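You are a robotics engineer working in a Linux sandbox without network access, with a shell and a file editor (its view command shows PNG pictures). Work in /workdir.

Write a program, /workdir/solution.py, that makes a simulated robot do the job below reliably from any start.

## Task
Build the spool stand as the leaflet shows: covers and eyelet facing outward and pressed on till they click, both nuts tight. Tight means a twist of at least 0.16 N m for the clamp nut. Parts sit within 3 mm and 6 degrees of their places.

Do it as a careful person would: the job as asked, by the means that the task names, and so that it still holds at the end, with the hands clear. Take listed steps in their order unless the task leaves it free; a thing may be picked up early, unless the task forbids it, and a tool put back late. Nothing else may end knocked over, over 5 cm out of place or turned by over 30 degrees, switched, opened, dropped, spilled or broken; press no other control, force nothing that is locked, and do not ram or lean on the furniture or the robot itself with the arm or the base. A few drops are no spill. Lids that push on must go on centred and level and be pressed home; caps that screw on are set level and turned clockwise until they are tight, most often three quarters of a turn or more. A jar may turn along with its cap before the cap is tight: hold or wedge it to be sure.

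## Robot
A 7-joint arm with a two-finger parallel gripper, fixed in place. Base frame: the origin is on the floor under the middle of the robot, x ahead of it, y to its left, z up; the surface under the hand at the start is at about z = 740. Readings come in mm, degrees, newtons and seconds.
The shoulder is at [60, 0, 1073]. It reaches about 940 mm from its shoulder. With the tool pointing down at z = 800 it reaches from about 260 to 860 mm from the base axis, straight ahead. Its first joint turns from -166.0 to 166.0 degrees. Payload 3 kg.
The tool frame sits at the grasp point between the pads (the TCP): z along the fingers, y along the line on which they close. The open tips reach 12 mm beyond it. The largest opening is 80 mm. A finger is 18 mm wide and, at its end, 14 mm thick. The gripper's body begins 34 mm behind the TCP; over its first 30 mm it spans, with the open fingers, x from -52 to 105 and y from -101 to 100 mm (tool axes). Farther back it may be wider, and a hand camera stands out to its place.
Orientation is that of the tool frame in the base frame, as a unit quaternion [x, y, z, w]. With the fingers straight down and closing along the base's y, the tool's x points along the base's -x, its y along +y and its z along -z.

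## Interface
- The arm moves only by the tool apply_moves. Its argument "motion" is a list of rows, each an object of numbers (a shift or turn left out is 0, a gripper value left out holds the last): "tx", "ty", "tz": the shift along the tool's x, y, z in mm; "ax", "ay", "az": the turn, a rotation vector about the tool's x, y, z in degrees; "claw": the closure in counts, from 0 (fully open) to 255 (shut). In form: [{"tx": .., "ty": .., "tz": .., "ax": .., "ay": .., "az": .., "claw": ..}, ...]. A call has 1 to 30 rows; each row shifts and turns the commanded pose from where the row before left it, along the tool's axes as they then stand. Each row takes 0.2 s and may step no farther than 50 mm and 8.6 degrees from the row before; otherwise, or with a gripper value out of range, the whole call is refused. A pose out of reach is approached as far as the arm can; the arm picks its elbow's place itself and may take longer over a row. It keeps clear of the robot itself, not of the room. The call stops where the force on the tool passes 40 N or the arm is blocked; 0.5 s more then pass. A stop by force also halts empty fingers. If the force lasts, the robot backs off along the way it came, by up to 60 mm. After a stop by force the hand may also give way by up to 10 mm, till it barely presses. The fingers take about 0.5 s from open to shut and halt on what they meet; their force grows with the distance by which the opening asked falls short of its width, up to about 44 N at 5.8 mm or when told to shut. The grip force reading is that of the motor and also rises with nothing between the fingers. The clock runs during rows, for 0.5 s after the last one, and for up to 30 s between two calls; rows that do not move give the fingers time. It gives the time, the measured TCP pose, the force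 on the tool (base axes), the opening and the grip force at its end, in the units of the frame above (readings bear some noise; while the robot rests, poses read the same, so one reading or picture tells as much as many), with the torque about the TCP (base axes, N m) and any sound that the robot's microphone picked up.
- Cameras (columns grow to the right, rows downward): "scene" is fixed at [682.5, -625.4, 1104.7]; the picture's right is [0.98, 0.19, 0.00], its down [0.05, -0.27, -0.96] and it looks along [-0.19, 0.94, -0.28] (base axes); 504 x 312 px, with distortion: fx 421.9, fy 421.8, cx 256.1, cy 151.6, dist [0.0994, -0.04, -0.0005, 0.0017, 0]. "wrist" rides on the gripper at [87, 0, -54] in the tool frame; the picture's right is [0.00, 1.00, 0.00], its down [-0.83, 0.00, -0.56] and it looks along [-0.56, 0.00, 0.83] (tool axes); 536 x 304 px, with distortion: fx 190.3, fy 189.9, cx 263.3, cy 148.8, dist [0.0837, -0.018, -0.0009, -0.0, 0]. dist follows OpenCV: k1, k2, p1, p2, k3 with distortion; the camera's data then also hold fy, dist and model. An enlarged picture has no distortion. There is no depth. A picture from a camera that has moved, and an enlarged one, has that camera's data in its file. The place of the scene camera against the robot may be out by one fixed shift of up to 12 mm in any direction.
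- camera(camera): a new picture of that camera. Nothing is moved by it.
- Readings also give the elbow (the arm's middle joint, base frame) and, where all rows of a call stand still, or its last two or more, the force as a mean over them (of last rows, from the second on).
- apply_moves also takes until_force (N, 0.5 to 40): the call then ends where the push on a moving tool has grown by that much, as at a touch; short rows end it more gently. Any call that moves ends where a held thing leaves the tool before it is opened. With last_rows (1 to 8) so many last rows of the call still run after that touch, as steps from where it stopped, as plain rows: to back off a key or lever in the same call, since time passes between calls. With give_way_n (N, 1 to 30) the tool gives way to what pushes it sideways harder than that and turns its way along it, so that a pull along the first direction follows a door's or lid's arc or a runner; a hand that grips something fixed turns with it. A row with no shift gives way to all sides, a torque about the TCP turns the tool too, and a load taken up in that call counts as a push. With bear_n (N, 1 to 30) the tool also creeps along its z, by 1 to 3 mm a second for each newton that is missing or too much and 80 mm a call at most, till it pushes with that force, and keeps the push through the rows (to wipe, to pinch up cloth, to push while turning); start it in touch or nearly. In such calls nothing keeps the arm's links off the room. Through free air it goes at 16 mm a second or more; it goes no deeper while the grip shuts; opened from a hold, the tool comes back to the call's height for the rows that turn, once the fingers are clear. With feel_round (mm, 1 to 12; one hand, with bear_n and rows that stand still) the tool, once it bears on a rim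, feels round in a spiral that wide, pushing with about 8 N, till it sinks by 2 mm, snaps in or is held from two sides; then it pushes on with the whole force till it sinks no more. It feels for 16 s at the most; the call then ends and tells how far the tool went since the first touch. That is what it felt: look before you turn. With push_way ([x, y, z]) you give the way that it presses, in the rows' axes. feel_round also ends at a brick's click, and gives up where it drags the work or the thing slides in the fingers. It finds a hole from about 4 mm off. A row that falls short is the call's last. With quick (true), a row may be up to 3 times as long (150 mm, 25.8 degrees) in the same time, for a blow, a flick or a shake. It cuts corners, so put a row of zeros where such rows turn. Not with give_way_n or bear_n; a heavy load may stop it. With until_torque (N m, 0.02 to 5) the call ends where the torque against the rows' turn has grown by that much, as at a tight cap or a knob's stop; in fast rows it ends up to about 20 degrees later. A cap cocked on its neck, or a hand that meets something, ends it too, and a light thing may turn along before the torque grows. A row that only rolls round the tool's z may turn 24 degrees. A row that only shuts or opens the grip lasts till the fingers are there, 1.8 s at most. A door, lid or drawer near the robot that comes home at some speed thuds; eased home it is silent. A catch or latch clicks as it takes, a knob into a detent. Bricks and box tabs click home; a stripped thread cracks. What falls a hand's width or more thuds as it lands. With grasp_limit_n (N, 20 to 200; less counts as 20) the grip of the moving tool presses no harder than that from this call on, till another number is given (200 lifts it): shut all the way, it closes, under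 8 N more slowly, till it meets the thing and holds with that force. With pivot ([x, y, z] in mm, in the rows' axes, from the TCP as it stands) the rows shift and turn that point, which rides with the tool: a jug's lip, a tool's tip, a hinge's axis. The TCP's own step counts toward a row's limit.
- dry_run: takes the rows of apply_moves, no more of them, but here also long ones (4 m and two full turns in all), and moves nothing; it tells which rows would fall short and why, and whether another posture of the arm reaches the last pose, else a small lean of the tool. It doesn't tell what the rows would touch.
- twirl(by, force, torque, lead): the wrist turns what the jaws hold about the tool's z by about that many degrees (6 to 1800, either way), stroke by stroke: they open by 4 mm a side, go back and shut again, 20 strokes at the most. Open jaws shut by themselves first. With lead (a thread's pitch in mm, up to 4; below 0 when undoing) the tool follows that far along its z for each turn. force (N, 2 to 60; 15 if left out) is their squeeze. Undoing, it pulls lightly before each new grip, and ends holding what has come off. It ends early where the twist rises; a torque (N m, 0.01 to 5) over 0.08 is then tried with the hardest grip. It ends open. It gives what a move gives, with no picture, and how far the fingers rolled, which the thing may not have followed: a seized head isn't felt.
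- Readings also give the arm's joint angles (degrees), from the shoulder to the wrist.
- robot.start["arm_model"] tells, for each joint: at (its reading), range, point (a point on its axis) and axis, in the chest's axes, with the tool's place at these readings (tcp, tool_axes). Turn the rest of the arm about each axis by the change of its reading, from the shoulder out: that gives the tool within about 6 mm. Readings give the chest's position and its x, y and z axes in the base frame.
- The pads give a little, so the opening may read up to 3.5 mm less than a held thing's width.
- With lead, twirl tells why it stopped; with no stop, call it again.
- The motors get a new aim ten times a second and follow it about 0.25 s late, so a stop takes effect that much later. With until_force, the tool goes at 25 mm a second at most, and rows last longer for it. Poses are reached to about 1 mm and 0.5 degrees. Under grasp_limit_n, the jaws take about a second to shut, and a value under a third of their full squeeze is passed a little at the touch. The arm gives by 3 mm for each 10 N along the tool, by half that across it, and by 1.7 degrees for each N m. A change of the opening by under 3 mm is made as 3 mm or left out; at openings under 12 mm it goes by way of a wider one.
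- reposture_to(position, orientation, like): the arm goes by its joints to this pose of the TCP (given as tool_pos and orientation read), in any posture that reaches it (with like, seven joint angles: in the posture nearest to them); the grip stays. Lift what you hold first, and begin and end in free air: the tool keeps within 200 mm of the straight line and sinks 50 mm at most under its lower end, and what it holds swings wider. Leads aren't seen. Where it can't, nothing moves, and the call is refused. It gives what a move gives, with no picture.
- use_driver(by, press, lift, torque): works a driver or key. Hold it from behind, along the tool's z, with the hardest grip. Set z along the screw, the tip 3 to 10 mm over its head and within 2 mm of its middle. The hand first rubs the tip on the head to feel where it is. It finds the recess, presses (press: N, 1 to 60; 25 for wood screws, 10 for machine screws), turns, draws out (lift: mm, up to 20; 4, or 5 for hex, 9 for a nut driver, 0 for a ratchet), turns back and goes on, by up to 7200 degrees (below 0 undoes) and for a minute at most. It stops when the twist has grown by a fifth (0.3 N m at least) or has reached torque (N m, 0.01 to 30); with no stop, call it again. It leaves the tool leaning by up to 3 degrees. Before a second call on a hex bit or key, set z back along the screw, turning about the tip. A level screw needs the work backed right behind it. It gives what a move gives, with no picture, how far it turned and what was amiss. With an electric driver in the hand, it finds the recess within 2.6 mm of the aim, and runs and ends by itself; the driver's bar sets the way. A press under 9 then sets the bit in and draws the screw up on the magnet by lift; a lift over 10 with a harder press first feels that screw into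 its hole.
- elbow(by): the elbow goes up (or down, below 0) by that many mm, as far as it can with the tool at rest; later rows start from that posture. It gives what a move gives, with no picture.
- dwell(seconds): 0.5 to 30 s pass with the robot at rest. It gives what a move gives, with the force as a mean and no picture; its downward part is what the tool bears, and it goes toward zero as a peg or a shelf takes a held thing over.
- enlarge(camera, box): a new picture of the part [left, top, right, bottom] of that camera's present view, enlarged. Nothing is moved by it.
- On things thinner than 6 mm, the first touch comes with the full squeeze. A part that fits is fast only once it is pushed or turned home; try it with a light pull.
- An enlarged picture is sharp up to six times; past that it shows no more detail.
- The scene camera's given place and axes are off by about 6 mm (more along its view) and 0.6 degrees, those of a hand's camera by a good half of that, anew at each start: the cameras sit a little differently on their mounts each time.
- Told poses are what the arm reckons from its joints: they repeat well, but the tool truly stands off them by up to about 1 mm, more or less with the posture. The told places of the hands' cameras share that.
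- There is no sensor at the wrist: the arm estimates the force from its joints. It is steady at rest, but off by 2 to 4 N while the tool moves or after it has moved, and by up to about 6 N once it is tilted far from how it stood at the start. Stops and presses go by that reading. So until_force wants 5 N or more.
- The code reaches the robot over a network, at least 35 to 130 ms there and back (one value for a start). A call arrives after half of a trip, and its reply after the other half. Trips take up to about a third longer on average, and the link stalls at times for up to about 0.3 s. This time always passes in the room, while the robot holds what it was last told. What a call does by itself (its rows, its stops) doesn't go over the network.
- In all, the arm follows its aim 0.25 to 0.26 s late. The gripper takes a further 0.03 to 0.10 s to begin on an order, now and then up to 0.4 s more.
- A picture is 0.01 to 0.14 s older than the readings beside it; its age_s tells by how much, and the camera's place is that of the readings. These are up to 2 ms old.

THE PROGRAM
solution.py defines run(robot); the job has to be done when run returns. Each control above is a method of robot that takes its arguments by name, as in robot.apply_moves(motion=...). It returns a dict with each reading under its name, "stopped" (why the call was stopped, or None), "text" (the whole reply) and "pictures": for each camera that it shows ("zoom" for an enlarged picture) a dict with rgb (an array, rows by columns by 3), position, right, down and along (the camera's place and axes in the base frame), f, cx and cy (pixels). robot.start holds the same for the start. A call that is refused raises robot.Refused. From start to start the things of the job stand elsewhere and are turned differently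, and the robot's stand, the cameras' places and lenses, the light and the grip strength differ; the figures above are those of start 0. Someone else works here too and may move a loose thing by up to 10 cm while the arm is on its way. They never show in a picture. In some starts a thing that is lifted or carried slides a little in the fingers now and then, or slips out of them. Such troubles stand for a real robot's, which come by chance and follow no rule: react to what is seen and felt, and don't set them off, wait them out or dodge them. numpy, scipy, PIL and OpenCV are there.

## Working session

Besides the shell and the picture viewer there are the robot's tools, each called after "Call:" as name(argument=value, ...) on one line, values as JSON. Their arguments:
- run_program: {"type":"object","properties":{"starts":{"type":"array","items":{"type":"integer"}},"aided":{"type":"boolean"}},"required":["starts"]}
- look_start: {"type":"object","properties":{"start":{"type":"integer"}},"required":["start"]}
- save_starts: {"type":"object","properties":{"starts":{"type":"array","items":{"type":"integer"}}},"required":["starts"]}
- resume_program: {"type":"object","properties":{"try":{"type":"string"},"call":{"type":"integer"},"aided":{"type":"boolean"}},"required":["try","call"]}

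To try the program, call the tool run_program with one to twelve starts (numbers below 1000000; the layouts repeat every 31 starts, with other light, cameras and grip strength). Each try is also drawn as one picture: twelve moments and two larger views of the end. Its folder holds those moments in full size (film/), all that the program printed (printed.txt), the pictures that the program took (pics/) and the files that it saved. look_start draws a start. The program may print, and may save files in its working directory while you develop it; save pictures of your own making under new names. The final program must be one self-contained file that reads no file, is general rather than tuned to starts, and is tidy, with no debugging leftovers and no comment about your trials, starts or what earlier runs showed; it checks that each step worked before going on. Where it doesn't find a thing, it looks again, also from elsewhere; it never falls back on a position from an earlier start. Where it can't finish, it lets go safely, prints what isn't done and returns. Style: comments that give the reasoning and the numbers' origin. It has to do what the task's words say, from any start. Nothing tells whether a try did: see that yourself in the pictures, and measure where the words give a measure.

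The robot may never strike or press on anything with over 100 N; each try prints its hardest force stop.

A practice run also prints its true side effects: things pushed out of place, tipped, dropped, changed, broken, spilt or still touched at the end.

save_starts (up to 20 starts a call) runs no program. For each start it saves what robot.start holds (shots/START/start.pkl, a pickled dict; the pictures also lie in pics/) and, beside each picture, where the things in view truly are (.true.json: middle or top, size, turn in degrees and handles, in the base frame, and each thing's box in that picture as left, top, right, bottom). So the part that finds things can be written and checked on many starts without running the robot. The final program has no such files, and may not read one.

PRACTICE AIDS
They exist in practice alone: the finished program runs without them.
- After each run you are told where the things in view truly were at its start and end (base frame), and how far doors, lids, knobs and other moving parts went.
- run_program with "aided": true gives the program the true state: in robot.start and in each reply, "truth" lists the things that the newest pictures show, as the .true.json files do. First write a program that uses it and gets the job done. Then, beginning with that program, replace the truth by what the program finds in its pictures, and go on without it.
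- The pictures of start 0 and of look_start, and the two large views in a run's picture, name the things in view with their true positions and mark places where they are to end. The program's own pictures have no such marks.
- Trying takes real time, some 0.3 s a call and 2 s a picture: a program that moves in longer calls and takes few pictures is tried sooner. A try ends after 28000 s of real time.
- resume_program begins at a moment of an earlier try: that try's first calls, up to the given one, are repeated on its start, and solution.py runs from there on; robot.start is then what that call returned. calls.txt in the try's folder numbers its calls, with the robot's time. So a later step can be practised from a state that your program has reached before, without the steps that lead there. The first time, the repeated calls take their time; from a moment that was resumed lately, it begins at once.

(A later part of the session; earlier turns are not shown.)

```bash
cd /workdir; ls runs; cat runs/009*/printed.txt
```

```text
002_start1
003_start0
004_start0
005_start0
006_start10
007_start10
008_start0
009_start0
009_start1
009_start13
009_start16
009_start17
009_start19
009_start2
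009_start3
009_start4
009_start5
[ 0.3 -0.3 -0.1] [0.18 0.07 0.05] [ 11.1   1.2  -5.6 121.2   0.4  69.5   0.2] [  6.   1.   0. 121.   0.  70.   1.] [53.]
[-0.8  0.4 -0.3] [-0.09 -0.22  0.25] [ 27.1   3.   11.8 119.1   0.   69.8   3.8] [ 39.   3.   0. 119.   1.  70.   3.] [55.]
[ 0.9  1.2 -0.1] [-0.22  0.09 -0.4 ] [ 43.5   8.6  28.  113.   -2.6  71.6   8.2] [ 70.   7.   0. 113.   1.  71.   5.] [61.]
[ 1.4 -0.6 -0.5] [ 0.29 -0.15  0.06] [ 27.   -9.1  12.2 143.6   2.9  45.    1.9] [ 39.  -9.   0. 143.  -0.  45.   4.] [31.]
    [-0.3  0.2 -0.5] [0.15 0.29 0.17]
    [-0.2  0.3  0. ] [-0.44 -0.14 -0.09]
    [-0.2  0.5  0.4] [ 0.22  0.07 -0.09]
    [ 0.2 -0.5  0.2] [ 0.22  0.07 -0.09]
    [-0.3  0.5  0.2] [-0.36  0.01  0.38]
[ 0.6  0.2 -0.1] [ 0.11  0.03 -0.09] [ 26.6  -4.2  12.8 145.3   1.6  38.7   3.3] [ 39.  -4.   0. 145.  -0.  39.   4.] [29.]
    [-0.4  0.  -0.1] [ 0.14 -0.07 -0.2 ]
    [-0.4  0.  -0.2] [ 0.14 -0.07 -0.2 ]
    [ 0.8 -0.7 -0.2] [-0.44 -0.14  0.28]
    [-0.6  0.5  0. ] [ 0.11  0.03 -0.2 ]
    [ 0.3 -0.1 -0.2] [ 0.14 -0.07  0.38]
[0.1 0.  0.3] [-0.07  0.22 -0.2 ] [ 26.4  -0.5  12.9 146.1   0.4  34.6   4.3] [ 39.  -1.   0. 146.  -0.  34.   4.] [28.]
    [0.  0.  0.4] [-0.07  0.22 -0.34]
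    [-0.1 -0.1 -0.4] [ 0.1  -0.33  0.28]
    [ 0.  -0.1 -0.4] [-0.07  0.22  0.17]
    [0.2 0.  0.9] [ 0.07 -0.22 -0.09]
    [ 0.  -0.3 -0.4] [ 0.07 -0.22 -0.09]
[ 0.2 -0.3  0.4] [-0.15  0.07  0.2 ] [ 44.4   1.6 -39.1 121.2   1.   69.7  -0.4] [  6.   1.   0. 121.   0.  70.   1.] [53.]
[-0.1  0.8  0.1] [ 0.08 -0.2  -0.38] [ 57.6   3.3 -19.3 118.9   2.   69.8   2.8] [ 39.   3.   0. 119.   1.  70.   3.] [55.]
[-0.1 -0.7  1. ] [0.23 0.14 0.18] [ 80.2   7.1 -10.1 113.7   2.5  71.2   3.7] [ 70.   7.   0. 113.   1.  71.   5.] [61.]
[ 0.5 -0.6  0.7] [-0.18  0.18  0.02] [ 61.8  -9.5 -22.6 143.2  -5.1  46.    8.1] [ 39.  -9.   0. 144.  -0.  45.   4.] [30.]
    [-0.1  0.8 -0.4] [-0.26 -0.32  0.06]
    [ 0.3 -0.6 -0.2] [0.29 0.21 0.02]
    [-1.  -0.6  0.5] [-0.07  0.22  0.06]
    [-0.1  0.7 -0.1] [-0.22 -0.43 -0.45]
    [ 0.4 -0.5 -0.1] [0.29 0.21 0.17]
[-0.3  0.3  0.5] [-0.03  0.11  0.17] [ 61.7  -4.6 -22.5 145.2  -2.8  39.2   6.4] [ 39.  -4.   0. 145.  -0.  39.   4.] [29.]
    [ 0.6  0.3 -0.6] [-0.03  0.11  0.17]
    [-0.3 -0.5  0.2] [-0.15 -0.29 -0.2 ]
    [-0.4  0.3  0.1] [-0.07 -0.14 -0.2 ]
    [0.8 0.3 0.2] [0.4  0.25 0.28]
    [-0.3 -0.6  0.1] [-0.12 -0.4  -0.2 ]
[-0.2 -0.4 -0.4] [-0.18  0.18 -0.2 ] [ 61.5  -0.5 -22.2 146.1  -0.2  34.6   4.7] [ 39.  -1.   0. 146.  -0.  34.   4.] [28.]
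    [-0.4  0.6 -0.2] [-0.18  0.18  0.28]
    [ 0.8 -0.2 -0.4] [0.4  0.25 0.28]
    [-0.3 -0.1  0.8] [-0.04 -0.25 -0.31]
    [-0.6 -0.1 -0.3] [-0.04 -0.25 -0.2 ]
    [-0.6 -0.2 -0.3] [-0.18  0.18  0.28]
[-0.2 -0.  -0.6] [-0.17  0.05 -0.03] [  5.9   1.3  -0.3 121.3   0.   69.6   0.7] [  6.   1.   0. 121.   0.  70.   0.] [53.]
[-0.2 -0.1  1.6] [ 0.13 -0.29 -0.13] [ 2.23e+01  2.90e+00  1.66e+01  1.19e+02 -1.00e-01  6.98e+01  4.00e+00] [ 39.   3.   0. 119.   1.  70.   3.] [55.]
[-0.6 -0.2  1. ] [-0.06  0.36  0.08] [ 39.1   8.6  32.6 113.2  -3.1  71.7   8.1] [ 70.   7.   0. 113.   1.  71.   5.] [61.]
[ 0.9 -0.2 -0.1] [ 0.25 -0.04  0.02] [ 22.9  -9.2  16.4 143.5   4.   45.2   1.3] [ 39.  -9.  -0. 143.  -0.  45.   4.] [31.]
    [-0.6  0.7  0.3] [-0.12 -0.4   0.02]
    [-0.1 -0.3  0. ] [0.12 0.4  0.02]
    [0.7 0.3 0.1] [-0.15 -0.29  0.02]
    [-0.9  0.2  0.3] [-0.11 -0.03  0.02]
    [ 0.8 -0.3 -0.8] [0.44 0.14 0.02]
[-0.7  0.3  0.1] [-0.25  0.4   0.02] [ 22.6  -4.3  17.  145.1   2.   39.5   3. ] [ 39.  -4.  -0. 145.  -0.  39.   4.] [29.]
    [-0.3 -0.7  0.2] [-0.07 -0.14  0.02]
    [ 0.6 -0.3 -0.1] [-0.11 -0.03  0.02]
    [0.2 0.6 0. ] [-0.11 -0.03  0.02]
    [-0.6  0.   0.2] [-0.07 -0.14  0.02]
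    [ 0.6 -0.3  0. ] [0.44 0.14 0.02]
[-0.9  0.2 -0.1] [ 0.03 -0.11  0.02] [ 22.4  -0.7  17.2 146.4   0.2  34.2   4.4] [ 39.  -1.  -0. 146.  -0.  34.   4.] [28.]
    [ 0.4 -0.2 -0.1] [-0.11 -0.03  0.02]
    [ 0.3 -0.1  0. ] [ 0.03 -0.11  0.02]
    [0.  0.7 0. ] [ 0.03 -0.11  0.02]
    [-0.7 -0.1 -0.1] [-0.29  0.15 -0.34]
    [ 0.6 -0.2 -0.1] [0.33 0.47 0.28]
[-0.2 -0.4 -0.4] [-0.16  0.07  0.09] [ 3.600e+00  1.200e+00  2.000e+00  1.213e+02 -1.000e-01  6.960e+01
  7.000e-01] [  6.   1.   0. 121.   0.  70.   0.] [53.]
[0.1 1.3 1.7] [-0.01 -0.21 -0.12] [ 20.2   3.2  18.8 118.7  -0.3  70.    4.2] [ 39.   3.   0. 119.   1.  70.   3.] [55.]
[-0.5 -1.1  1.3] [0.39 0.1  0.18] [ 37.1   8.2  34.6 113.9  -3.2  70.9   8.1] [ 70.   7.   0. 113.   1.  71.   5.] [61.]
[ 0.  -0.7 -0.2] [-0.4   0.12  0.02] [ 21.   -9.3  18.4 143.3   3.8  45.9   1.5] [ 39.  -9.  -0. 143.   0.  45.   4.] [31.]
    [-0.3 -0.2 -0.2] [0.07 0.14 0.02]
    [ 0.5 -0.1  0.4] [ 0.21 -0.29  0.17]
    [-0.5  0.   0.4] [ 0.07  0.14 -0.56]
    [ 0.6  0.2 -0.6] [-0.4   0.12  0.06]
    [-0.4 -0.1  0.6] [ 0.21 -0.29  0.02]
[ 0.   0.2 -0.7] [0.07 0.14 0.02] [ 20.7  -4.3  18.8 145.3   2.5  39.    2.5] [ 39.  -4.  -0. 145.   0.  39.   4.] [29.]
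    [-0.1  0.   0.5] [0.07 0.14 0.02]
    [-0.3  0.1 -0.7] [0.07 0.14 0.02]
    [-0.2  0.4  0.5] [-0.37 -0.36  0.02]
    [0.1 0.2 0.3] [0.07 0.14 0.02]
    [ 0.1 -0.3 -0.7] [0.07 0.14 0.17]
[0.5 0.1 0.3] [ 0.07 -0.22  0.17] [ 20.4  -0.6  19.  146.3   0.2  34.    4.2] [ 39.  -1.  -0. 146.   0.  34.   4.] [28.]
    [-0.4 -0.1  0.3] [-0.03  0.11 -0.31]
    [-0.3 -0.1  0.3] [-0.03  0.11 -0.31]
    [ 0.7 -0.1 -0.7] [0.07 0.14 0.17]
    [-0.5  0.   0.2] [ 0.14 -0.44  0.17]
    [-0.3  0.1  0.2] [0.07 0.14 0.17]
[0.1 0.5 0.1] [0.2  0.19 0.28] [ 45.2   1.7 -39.9 121.1   1.3  69.8  -0.6] [  6.   1.   0. 121.   0.  70.   1.] [53.]
[ 1.6 -0.3 -1.1] [-0.54 -0.14 -0.3 ] [ 58.3   3.7 -20.  118.6   1.6  70.2   2.9] [ 39.   3.   0. 119.   1.  70.   3.] [55.]
[-1.1  0.9  1.2] [ 0.22  0.1  -0.13] [ 80.7   7.3 -10.6 113.5   2.7  71.1   4. ] [ 70.   7.   0. 113.   1.  71.   5.] [61.]
[ 1.2 -0.2 -0.5] [0.22 0.07 0.17] [ 62.3  -9.5 -23.2 143.3  -4.9  45.4   7.8] [ 39.  -9.   0. 143.  -0.  45.   4.] [31.]
    [-0.3  0.2  0.7] [-0.26 -0.32  0.17]
    [-0.3  0.  -0.5] [0.22 0.07 0.17]
    [ 0.1  0.4 -0.3] [ 0.11  0.03 -0.45]
    [-0.1  0.4  0.2] [-0.26 -0.32  0.06]
    [-0.1  0.2  0.1] [0.22 0.07 0.17]
[ 0.4 -0.5  0.2] [-0.14  0.44  0.17] [ 62.2  -4.5 -23.2 145.   -2.5  39.5   5.9] [ 39.  -4.   0. 145.  -0.  39.   4.] [29.]
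    [-0.4 -0.2  0.3] [-0.26 -0.32 -0.45]
    [-0.3 -0.2 -0.8] [0.22 0.07 0.17]
    [-0.3 -0.1  0.2] [0.22 0.07 0.17]
    [0.4 0.3 0.3] [ 0.14 -0.07  0.17]
    [ 0.2 -0.5 -0.8] [-0.51  0.08 -0.45]
[0.7 0.1 1.1] [0.22 0.07 0.06] [ 62.1  -0.7 -22.8 146.2  -0.2  34.4   4.3] [ 39.  -1.   0. 146.  -0.  34.   4.] [28.]
    [-0.9  0.3  0. ] [0.11 0.03 0.06]
    [0.5 0.3 0. ] [-0.26 -0.32  0.17]
    [-0.3 -0.5  0.2] [0.22 0.07 0.17]
    [-0.3 -0.4 -1.1] [-0.14  0.44 -0.45]
    [0.5 0.2 0.2] [-0.26 -0.32  0.17]
[-0.2 -0.5 -0.2] [-0.17  0.05 -0.03] [ 24.    1.3 -18.5 121.2   0.4  69.7   0.3] [  6.   1.   0. 121.   0.  70.   1.] [53.]
[-0.   0.6  0.4] [ 0.44 -0.07  0.05] [ 38.9   2.9  -0.3 119.1   1.   69.7   3. ] [ 39.   3.   0. 119.   1.  70.   3.] [55.]
[ 0.3  0.2 -0.2] [-0.23 -0.04 -0.04] [ 54.2   7.8  16.9 113.2  -1.   71.4   6.7] [ 70.   7.   0. 113.   1.  71.   5.] [61.]
[ 0.  -0.3 -0.3] [ 0.07  0.14 -0.2 ] [ 42.6  -8.8  -3.3 143.4  -0.6  45.5   4.9] [ 39.  -9.   0. 143.  -0.  45.   4.] [31.]
    [-0.2  0.5 -0.3] [ 0.07  0.14 -0.09]
    [0.  0.  0.2] [ 0.07 -0.22  0.17]
    [0.1 0.  0.3] [ 0.07 -0.22  0.17]
    [ 0.1 -0.1 -0.1] [-0.1   0.33 -0.34]
    [ 0.   0.  -0.1] [ 0.07 -0.22  0.17]
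[-0.3 -0.8 -0.1] [-0.54  0.19  0.17] [ 42.3  -4.2  -2.9 145.2  -0.7  39.3   4.7] [ 39.  -4.   0. 145.   0.  39.   4.] [29.]
    [ 0.1  0.8 -0.3] [ 0.29 -0.15 -0.2 ]
    [ 0.3 -0.6  0.7] [ 0.4  -0.12 -0.09]
    [-1.   0.5 -0.3] [-0.21  0.29 -0.09]
    [ 0.7 -0.1  0. ] [-0.22 -0.07  0.38]
    [-0.5 -0.2  0.1] [-0.07 -0.14 -0.09]
[ 0.3  0.1 -0.3] [ 0.22  0.07 -0.09] [ 42.1  -0.5  -2.8 146.3   0.3  34.1   4.2] [ 39.  -1.   0. 146.   0.  34.   4.] [28.]
    [ 0.2  0.  -0.2] [ 0.22  0.07 -0.09]
    [ 0.2  0.1 -0.2] [-0.33 -0.1  -0.09]
    [-0.2 -0.2  0.1] [ 0.25 -0.04  0.38]
    [-0.1 -0.1  0.2] [-0.33 -0.1  -0.09]
    [ 0.  -0.2  0.1] [ 0.12  0.4  -0.2 ]
[-0.3 -0.4  0.2] [ 0.19 -0.05  0.05] [ 22.2   1.1 -16.8 121.4   0.6  69.5   0. ] [  6.   1.   0. 121.   0.  70.   0.] [53.]
[ 0.6  0.7 -0.7] [-0.36  0.17  0.03] [ 37.3   3.5   1.3 118.5   0.5  70.3   3.4] [ 39.   3.   0. 119.   1.  70.   3.] [55.]
[0.1 1.3 0.1] [ 0.02 -0.01 -0.05] [ 52.7   7.8  18.4 113.3  -1.2  71.1   6.8] [ 70.   7.   0. 113.   1.  71.   5.] [61.]
[-0.1 -1.4 -0.5] [ 0.33  0.1  -0.2 ] [ 41.1  -9.   -2.  143.8   0.   45.1   4.4] [ 39.  -9.  -0. 143.  -0.  45.   4.] [31.]
    [-0.5  0.  -0.1] [-0.25  0.04 -0.2 ]
    [0.2 0.1 0.1] [-0.08 -0.51  0.28]
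    [ 0.2  0.1 -0.1] [ 0.22  0.07 -0.2 ]
    [0.2 0.1 0. ] [-0.25  0.04  0.28]
    [ 0.3  0.  -0.1] [ 0.22  0.07 -0.2 ]
[-0.1 -0.4  0.4] [-0.14  0.07  0.17] [ 40.9  -4.3  -1.5 145.3  -0.4  39.1   4.4] [ 39.  -4.  -0. 145.  -0.  39.   4.] [29.]
    [-0.4 -0.3  0.2] [-0.03  0.11  0.17]
    [ 0.6  0.9 -0.7] [-0.14  0.07 -0.45]
    [-0.2 -0.3  0.6] [0.47 0.03 0.17]
    [-0.2 -0.2  0.5] [-0.11 -0.03  0.17]
    [-0.3 -0.5 -0.7] [-0.03  0.11  0.06]
[ 0.3  0.7 -0.3] [-0.12 -0.4  -0.45] [ 40.7  -0.4  -1.2 146.2  -0.6  34.    5.3] [ 39.  -1.  -0. 146.  -0.  34.   4.] [28.]
    [ 0.4 -0.6 -0.1] [-0.14  0.07  0.02]
    [0.4 0.  0.6] [-0.14  0.07  0.02]
    [-0.4  0.8 -0.4] [0.44 0.14 0.17]
    [-0.3 -0.6  0.6] [-0.12 -0.4   0.17]
    [-0.2  0.4 -0.8] [-0.14  0.07  0.17]
[ 0.  -0.  -0.3] [-0.03  0.07  0.19] [  2.7   1.2   2.9 121.3   0.   69.6   0.3] [  6.   1.   0. 121.   0.  70.   1.] [53.]
[0.2 0.2 0.6] [-0.19 -0.03 -0.12] [ 19.4   3.4  19.6 118.7  -0.5  70.2   4.4] [ 39.   3.   0. 119.   1.  70.   3.] [55.]
[ 0.2  0.8 -0.4] [ 0.25 -0.15 -0.11] [ 36.5   8.8  35.4 113.5  -3.8  71.    8.8] [ 70.   7.   0. 113.   1.  71.   5.] [61.]
[ 0.2 -0.9  0.1] [-0.03  0.11  0.17] [ 20.3  -9.4  19.  143.4   4.3  45.7   0.9] [ 39.  -9.   0. 143.   0.  45.   4.] [31.]
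    [-0.1  0.5 -0.5] [-0.03  0.11  0.17]
    [0.  0.5 0.8] [-0.03  0.11 -0.45]
    [ 0.1 -0.2 -0.3] [ 0.1  -0.33  0.17]
    [ 0.1 -0.2 -0.4] [-0.03  0.11  0.17]
    [ 0.1 -0.5  0.7] [-0.03  0.11  0.17]
[ 0.1  0.7 -0.1] [ 0.03 -0.11 -0.31] [ 19.9  -4.4  19.7 145.3   2.3  38.8   3.1] [ 39.  -4.   0. 145.   0.  39.   4.] [29.]
    [ 0.3 -0.4 -0.3] [ 0.03 -0.11  0.06]
    [ 0.1  0.6 -0.1] [ 0.03 -0.11  0.17]
    [-0.9 -0.4 -0.2] [-0.07  0.22 -0.2 ]
    [0.2 0.1 0. ] [-0.07  0.22 -0.09]
    [0.  0.  0.1] [ 0.1  -0.33 -0.09]
[ 0.4 -0.1  0.7] [-0.18  0.18  0.17] [ 19.6  -0.5  19.7 146.    0.4  34.7   3.9] [ 39.  -0.   0. 146.   0.  34.   4.] [28.]
    [-0.6 -0.5 -0.4] [-0.18  0.18  0.17]
    [ 0.   0.2 -0.3] [ 0.1  -0.33 -0.34]
    [0.1 0.2 0.7] [-0.14  0.07  0.17]
    [-0.1  0.  -0.8] [ 0.62 -0.05  0.17]
    [0.  0.2 0.4] [-0.18  0.18 -0.31]
[-0.2 -0.  -0.4] [ 0.15  0.07 -0.29] [ 22.    1.3 -16.6 121.3   0.7  69.6   0.2] [  6.   1.   0. 121.   0.  70.   1.] [53.]
[-2.  -0.7 -0.2] [-0.09 -0.22  0.25] [ 37.2   2.7   1.6 119.4   0.5  69.8   3.4] [ 39.   3.   0. 119.   1.  70.   3.] [55.]
[0.3 0.2 0.1] [-0.03  0.1   0.1 ] [ 52.6   7.7  18.6 113.4  -1.2  71.2   6.6] [ 70.   7.   0. 113.   1.  71.   5.] [61.]
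[-0.6 -1.3 -0.5] [0.07 0.14 0.17] [ 4.070e+01 -9.000e+00 -1.500e+00  1.436e+02 -1.000e-01  4.550e+01
  4.300e+00] [ 39.  -9.  -0. 143.   0.  45.   4.] [31.]
    [0.3 1.1 0.2] [0.07 0.14 0.17]
    [-0.2 -0.3  0.4] [ 0.21 -0.29 -0.34]
    [ 0.4 -0.3  0.4] [-0.33 -0.1   0.17]
    [-0.5  0.3 -0.6] [ 0.11  0.03 -0.2 ]
    [-0.3 -0.1 -0.5] [-0.03  0.11 -0.2 ]
[-0.4  0.3  0.4] [0.   0.   0.28] [ 4.050e+01 -4.300e+00 -1.100e+00  1.454e+02 -1.000e-01  3.890e+01
  4.100e+00] [ 39.  -4.  -0. 145.   0.  39.   4.] [29.]
    [ 1.  -0.5  0.4] [ 0.   0.  -0.2]
    [-0.3  0.1 -0.5] [0.   0.   0.28]
    [-0.3 -0.1  0.4] [ 0.   0.  -0.2]
    [ 0.4  0.3 -0.2] [ 0.   0.  -0.2]
    [ 0.3  0.4 -0.1] [0.   0.   0.28]
[-0.3 -0.3  0. ] [-0.03  0.11 -0.2 ] [ 40.2  -0.6  -0.9 146.3   0.   34.4   4.5] [ 39.  -1.  -0. 146.   0.  34.   4.] [28.]
    [-0.3 -0.3  0.1] [0.   0.   0.28]
    [0.1 0.  0.3] [-0.03  0.11 -0.2 ]
    [0.  0.1 0.3] [ 0.   0.  -0.2]
    [ 0.1 -0.1 -0.5] [0.   0.   0.28]
    [ 0.4 -0.1  0.4] [0.   0.   0.28]
[-0.6  1.  -0. ] [-0.05  0.07  0.08] [  0.7   1.2   5.  121.3   0.   69.6   0.6] [  6.   1.   0. 121.   0.  70.   1.] [53.]
[ 1.6 -1.4  0.1] [-0.01 -0.21 -0.12] [ 17.4   3.3  21.3 118.9  -0.5  69.8   4.1] [ 39.   3.   0. 119.   1.  70.   3.] [55.]
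[-1.6  0.1  0.4] [-0.02  0.11  0.2 ] [ 34.9   9.   37.2 113.4  -4.   71.5   8.9] [ 70.   7.   0. 113.   1.  71.   5.] [61.]
[ 0.1  1.  -0.1] [-0.11 -0.03 -0.09] [ 18.7  -9.3  20.8 143.3   4.5  45.6   1.2] [ 39.  -9.   0. 143.   0.  45.   4.] [31.]
    [ 0.1 -0.4  0.1] [-0.11 -0.03 -0.09]
    [ 0.1 -0.5  0. ] [ 0.26  0.32 -0.09]
    [-0.7  0.2  0.2] [ 0.25 -0.4   0.38]
    [-0.7  0.2  0.1] [-0.14  0.07 -0.09]
    [ 1.   0.2 -0.2] [-0.03  0.11 -0.09]
[-0.2 -0.2  0. ] [-0.11 -0.03 -0.09] [ 18.3  -4.6  21.2 145.4   2.6  39.    2.6] [ 39.  -4.   0. 145.   0.  39.   4.] [29.]
    [-0.3 -0.2 -0.1] [-0.14  0.07 -0.09]
    [ 0.5  0.3 -0.1] [-0.14  0.07 -0.09]
    [-0.3 -0.6  0. ] [ 0.21 -0.29  0.38]
    [0.4 0.2 0. ] [ 0.26  0.32 -0.09]
    [0.2 0.4 0.1] [-0.11 -0.03 -0.09]
[-0.9 -0.1  0.2] [-0.11 -0.03 -0.09] [ 18.1  -0.6  21.4 146.3   0.3  34.4   4.3] [ 39.  -1.   0. 146.   0.  34.   4.] [28.]
    [ 0.9 -0.2  0.1] [-0.11 -0.03 -0.09]
    [-0.8 -0.3  0.3] [-0.11 -0.03 -0.09]
    [ 0.2  0.6 -1. ] [0.37 0.36 0.38]
    [-0.3 -0.3  0.9] [-0.08 -0.51  0.02]
    [ 0.3  0.2 -0.6] [-0.07  0.22 -0.09]
```

```bash
cd /workdir; ls; ls dev runs; wc -l dev/*.py; nproc; free -g
```

```text
dev
lay.py
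mont.py
pics
runs
shots
solution.py
start0
dev:
a_geom.py
b_shapes.py
build.py
c_view.py
d_arm.py
e1.py
e2.py
e3.py
fit0.pkl
rect.py
t_dims.py
t_dims2.py
t_shapes0.py
x_lib.py

runs:
002_start1
003_start0
004_start0
005_start0
006_start10
007_start10
008_start0
009_start0
009_start1
009_start13
009_start16
009_start17
009_start19
009_start2
009_start3
009_start4
009_start5
  176 dev/a_geom.py
   84 dev/b_shapes.py
    7 dev/build.py
  121 dev/c_view.py
  152 dev/d_arm.py
   50 dev/e1.py
   38 dev/e2.py
   19 dev/e3.py
   23 dev/rect.py
   50 dev/t_dims.py
   31 dev/t_dims2.py
   19 dev/t_shapes0.py
   41 dev/x_lib.py
  811 total
2
               total        used        free      shared  buff/cache   available
Mem:               3           0           3           0           0           3
Swap:              0           0           0
```

```bash
cd /workdir; cat dev/a_geom.py dev/b_shapes.py
```

```text
import itertools

import cv2
import numpy as np
from scipy import ndimage
from scipy.spatial import ConvexHull
from scipy.spatial.transform import Rotation

X, Y, Z = np.eye(3)


# ---------------------------------------------------------------- geometry
# A pose is a 4 x 4 matrix; lengths are in mm and angles in degrees.

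def unit(v):
    v = np.asarray(v, float)
    return v / np.linalg.norm(v, axis=-1, keepdims=True)


def turn(axis, degrees):
    return Rotation.from_rotvec(np.asarray(axis, float) * degrees, degrees=True).as_matrix()


def pose(R=None, p=(0, 0, 0)):
    T = np.eye(4)
    if R is not None:
        T[:3, :3] = R
    T[:3, 3] = p
    return T


def axes(x=None, y=None, z=None):
    """The rotation that has the two given axes."""
    x = np.cross(y, z) if x is None else x
    y = np.cross(z, x) if y is None else y
    return np.column_stack([unit(x), unit(y), unit(np.cross(x, y))])


def inverse(T):
    return pose(T[:3, :3].T, -T[:3, :3].T @ T[:3, 3])


def apply(T, points):
    return np.asarray(points, float) @ T[:3, :3].T + T[:3, 3]


def shifted(T, by):
    return pose(T[:3, :3], T[:3, 3] + by)


def turned(T, R, about):
    return pose(R @ T[:3, :3], about + R @ (T[:3, 3] - about))


def rotation_vector(R):
    return Rotation.from_matrix(R).as_rotvec(degrees=True)


def angle_between(a, b):
    return np.degrees(np.arccos(np.clip(unit(a) @ unit(b), -1, 1)))


def heading(v):
    return np.degrees(np.arctan2(v[1], v[0]))


def level(v):
    return unit([v[0], v[1], 0])


def wrap(degrees):
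    return (degrees + 180) % 360 - 180


def box(x, y, z):
    return np.array(list(itertools.product(x, y, z)), float)


def prism(outline, z):
    return np.array([(x, y, h) for x, y in outline for h in z], float)


def circle(centre, radius, count):
    a = (np.arange(count) + 0.5) * 2 * np.pi / count
    return np.asarray(centre, float) + radius * np.column_stack([np.cos(a), np.sin(a), 0 * a])


class Shape:
    """A rigid thing made of convex blocks and of rods along its own z.

    blocks: corner lists. rods: (x, y, radius, z0, z1). rings: (x, y, radius, z), further
    circles that show on a face, such as the mouths of holes. The shape knows its true edges
    (for fitting it to pictures) and its solid (for hidden lines and for clearances).
    """

    def __init__(self, blocks=(), rods=(), rings=(), step=2.0, skip=None):
        self.rods = list(rods)
        self.corners = list(blocks) + [
            np.vstack([circle((x, y, z), r, 16) for z in (z0, z1)]) for x, y, r, z0, z1 in rods]
        hulls = [ConvexHull(c) for c in self.corners]
        faces = [np.unique(h.equations.round(6), axis=0) for h in hulls]
        self.planes = np.vstack(faces)
        self.first = np.cumsum([0] + [len(f) for f in faces[:-1]])
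        points, along = [], []
        for hull in hulls[:len(blocks)]:
            for a, b in self._creases(hull):
                n = max(1, round(np.linalg.norm(b - a) / step))
                points += [a + (b - a) * (k + 0.5) / n for k in range(n)]
                along += [unit(b - a)] * n
        rims = [(x, y, r, z) for x, y, r, z0, z1 in rods for z in (z0, z1)]
        points, along = self._with_circles(points, along, rims, step)
        keep = self._on_edge(points, along)
        self.points, self.along = self._with_circles(points[keep], along[keep], rings, step)
        if skip:
            keep = ~skip(self.points)
            self.points, self.along = self.points[keep], self.along[keep]
        self.step = step
        every = np.vstack(self.corners)
        self.middle = (every.min(0) + every.max(0)) / 2
        self.radius = np.linalg.norm(every - self.middle, axis=1).max()

    @staticmethod
    def _creases(hull):
        for i, (tri, others) in enumerate(zip(hull.simplices, hull.neighbors)):
            for k, j in enumerate(others):
                if j > i and hull.equations[i, :3] @ hull.equations[j, :3] < 0.9:
                    yield hull.points[np.delete(tri, k)]

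    @staticmethod
    def _with_circles(points, along, circles, step):
        points, along = list(points), list(along)
        for x, y, r, z in circles:
            ring = circle((0, 0, 0), 1, max(16, round(2 * np.pi * r / step)))
            points += list(ring * r + (x, y, z))
            along += list(np.cross(Z, ring))
        return np.array(points), np.array(along)

    def _on_edge(self, points, along):
        """Drops the seams where two blocks join flush, and edges that are buried."""
        u = unit(np.cross(along, (0.31, 0.57, 0.76)))
        v = np.cross(along, u)
        ring = circle((0, 0, 0), 0.45, 24)
        inside = sum((self.distance(points + a * u + b * v) < 0).astype(int) for a, b, _ in ring)
        return (abs(inside - 12) > 1) & (inside < 21)

    def distance(self, points):
        """Distance to the solid (a little short off corners); below 0 inside it."""
        d = points @ self.planes[:, :3].T + self.planes[:, 3]
        return np.maximum.reduceat(d, self.first, axis=1).min(1)

    def hides(self, eye, points, grow=-0.12):
        """Which of the points the solid hides from the eye (all in the shape's own frame)."""
        start = points @ self.planes[:, :3].T + self.planes[:, 3] - grow
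        rate = (eye - points) @ self.planes[:, :3].T
        rate[abs(rate) < 1e-9] = 1e-9
        t = -start / rate
        enter = np.maximum.reduceat(np.where(rate < 0, t, 0), self.first, axis=1)
        leave = np.minimum.reduceat(np.where(rate > 0, t, 1), self.first, axis=1)
        return (np.maximum(enter, 0) < np.minimum(leave, 1)).any(1)

    def edges(self, eye):
        """Points on the edges and outlines that the eye sees, with their directions."""
        points, along = [self.points], [self.along]
        for x, y, r, z0, z1 in self.rods:
            to_eye = eye[:2] - (x, y)
            far = np.linalg.norm(to_eye)
            n = round((z1 - z0) / self.step)
            if far > 2 * r and n > 1:
                z = z0 + (z1 - z0) * (np.arange(n) + 0.5) / n
                for side in (-1, 1):
                    a = np.arctan2(to_eye[1], to_eye[0]) + side * np.arccos(r / far)
                    points.append(np.outer(z, Z) + (x + r * np.cos(a), y + r * np.sin(a), 0))
                    along.append(np.tile(Z, (n, 1)))
        points, along = np.vstack(points), np.vstack(along)
        seen = ~self.hides(eye, points)
        return points[seen], along[seen]
from a_geom import *  # build:drop


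# ---------------------------------------------------------------- the things
# All sizes were measured by fitting these models to enlarged pictures (to about 0.2 mm).
# A part's own frame is that of the part lying face up: x along it, z out of its face, and y
# the way that points up once it is built in.

def mirrored(blocks):
    return list(blocks) + [b * (-1, 1, 1) for b in blocks]


def side_plate(y, thick):
    """The outline that rails and covers share: two lobes, and a notch for the bar between."""
    z = (0, thick)
    slope = [(8.6, y + 13.2), (30.2, y + 13.2), (30.2, y + 33.4), (8.6, y + 20.4)]
    return mirrored([box((30.2, 57), (y, y + 35.3), z), prism(slope, z)]) + [
        box((-30.2, 30.2), (y, y + 13.2), z)]


def socket(x, y, a, b):
    """A pocket of 2a by 2b on the base: walls of 4 mm, with a 1.2 mm chamfer at the mouth."""
    wall = [(0, 8), (4, 8), (4, 20), (1.2, 20), (0, 18.8)]
    return [np.array([(x + (i * (a + d)), y + j * (b + d), z) for d, z in wall for i, j in side])
            for side in (((1, 1), (1, -1)), ((-1, 1), (-1, -1)),
                         ((1, 1), (-1, 1)), ((1, -1), (-1, -1)))]


def rounded(a, b, r):
    return [(i * (a - r + r * np.cos(t)), j * (b - r + r * np.sin(t)))
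            for i in (-1, 1) for j in (-1, 1) for t in np.linspace(0, np.pi / 2, 6)]


PIN_X, PIN_Y, PIN_TIP = 42, 33.9, 18    # the rail's pins
SLOT_X, POST_X, SOCKET_Y = 28.35, 68, -82.1
PLATE, SHOULDER, STUD_TOP = 8, 34.5, 54.4    # heights on the base
BOARD_THICK, FIXTURE = 8, 9    # a board, and the tallest rest on it

BASE = Shape(
    [prism(rounded(85, 100, 12), (0, PLATE))] + socket(SLOT_X, 0, 7.3, 30.4)
    + socket(-SLOT_X, 0, 7.3, 30.4) + socket(0, SOCKET_Y, 8.4, 5.4),
    [(s * POST_X, 0, *rod) for s in (-1, 1)
     for rod in ((6.05, PLATE, SHOULDER), (2.9, SHOULDER, STUD_TOP - 0.4))], step=3)
RAIL = Shape(
    side_plate(12.4, 4.8) + [box((-30, 30), (0.2, 12.1), (0, 13.9)),
                             box((-28, 28), (12.1, 23.9), (0, 13.3))],
    [(s * PIN_X, PIN_Y, 3.85, 4.8, PIN_TIP - 1) for s in (-1, 1)],
    [(s * PIN_X, PIN_Y, 2.9, PIN_TIP) for s in (-1, 1)])
COVER = Shape(side_plate(0, 5), [(s * PIN_X, 21.5, 7.95, 5, 7.5) for s in (-1, 1)],
              [(s * PIN_X, 21.5, 4.6, 0) for s in (-1, 1)])
BAR = Shape([box((-79, 79), (-7.9, 7.9), (0, 8))],
            rings=[(s * POST_X, 0, 3.6, z) for s in (-1, 1) for z in (0, 8)])
GUIDE = Shape([box((-8, 8), (0.3, 12), (0.1, 10)), box((-10.9, 10.9), (12, 36), (0.1, 10))],
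              [(0, 45, 11.9, 0.1, 9.85)], [(0, 45, 6.2, 10), (0, 45, 2, 0)], step=1.3)
EYELET = Shape(rods=[(0, 0, 4.9, 0.3, 7.1), (0, 0, 7.93, 7.1, 15.8)],
               rings=[(0, 0, 3.46, 16)], step=1)
NUT = Shape(rods=[(0, 0, 7, 0, 3), (0, 0, 11.75, 3, 13)],
            rings=[(0, 0, 3.3, z) for z in (0, 13)], step=1)
BEARING = Shape(rods=[(0, 0, 10.9, 0.25, 6.75)],
                rings=[(0, 0, r, z) for r in (9.26, 5.72) for z in (0, 7)], step=1)
BOARD = Shape([box((-130, 130), (-150, 150), (0, BOARD_THICK))], step=8)
LEAFLET = Shape([np.array([(x, y + d, z) for x in (-210, 210) for y, z in ((0, 0), (140, 265))
                           for d in (0, 2)])], step=8)

# The hand in the tool frame: the figures of the data sheet, filled in from pictures of it.
TIP, PAD, FINGER = 12.4, 8.75, 14.7    # beyond the TCP; half the pad's width; the tip's thickness


def finger_blocks(opening):
    w = opening / 2
    pad = [(PAD - 2.5, TIP), (PAD, TIP - 2.5), (PAD, -5.5)]
    tip = [(s * x, w + y, z) for x, z in pad for s in (-1, 1) for y in (0, FINGER)]
    shank = [(s * x, w + y, z) for s in (-1, 1) for x, y, z in (
        (PAD, 8, -5.5), (PAD, FINGER, -5.5), (10, 26, -22.5), (10.5, 26, -34), (10.5, 11, -34))]
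    return [np.array(b) * (1, s, 1) for b in (tip, shank) for s in (-1, 1)]


HAND_BLOCKS = [
    np.vstack([box((-x, x), (-y, y), (z,)) for x, y, z in (
        (18, 96, -34), (22, 102, -42), (31, 102, -110))]),
    box((-52, -28), (-16, 16), (-82, -44.5)),
    np.array([(x, y, z) for y in (-15, 15)
              for x, z in ((76, -63), (96, -50), (110, -71), (91, -84), (28, -95))]),
    box((-55, 55), (-100, 100), (-190, -110))]
```

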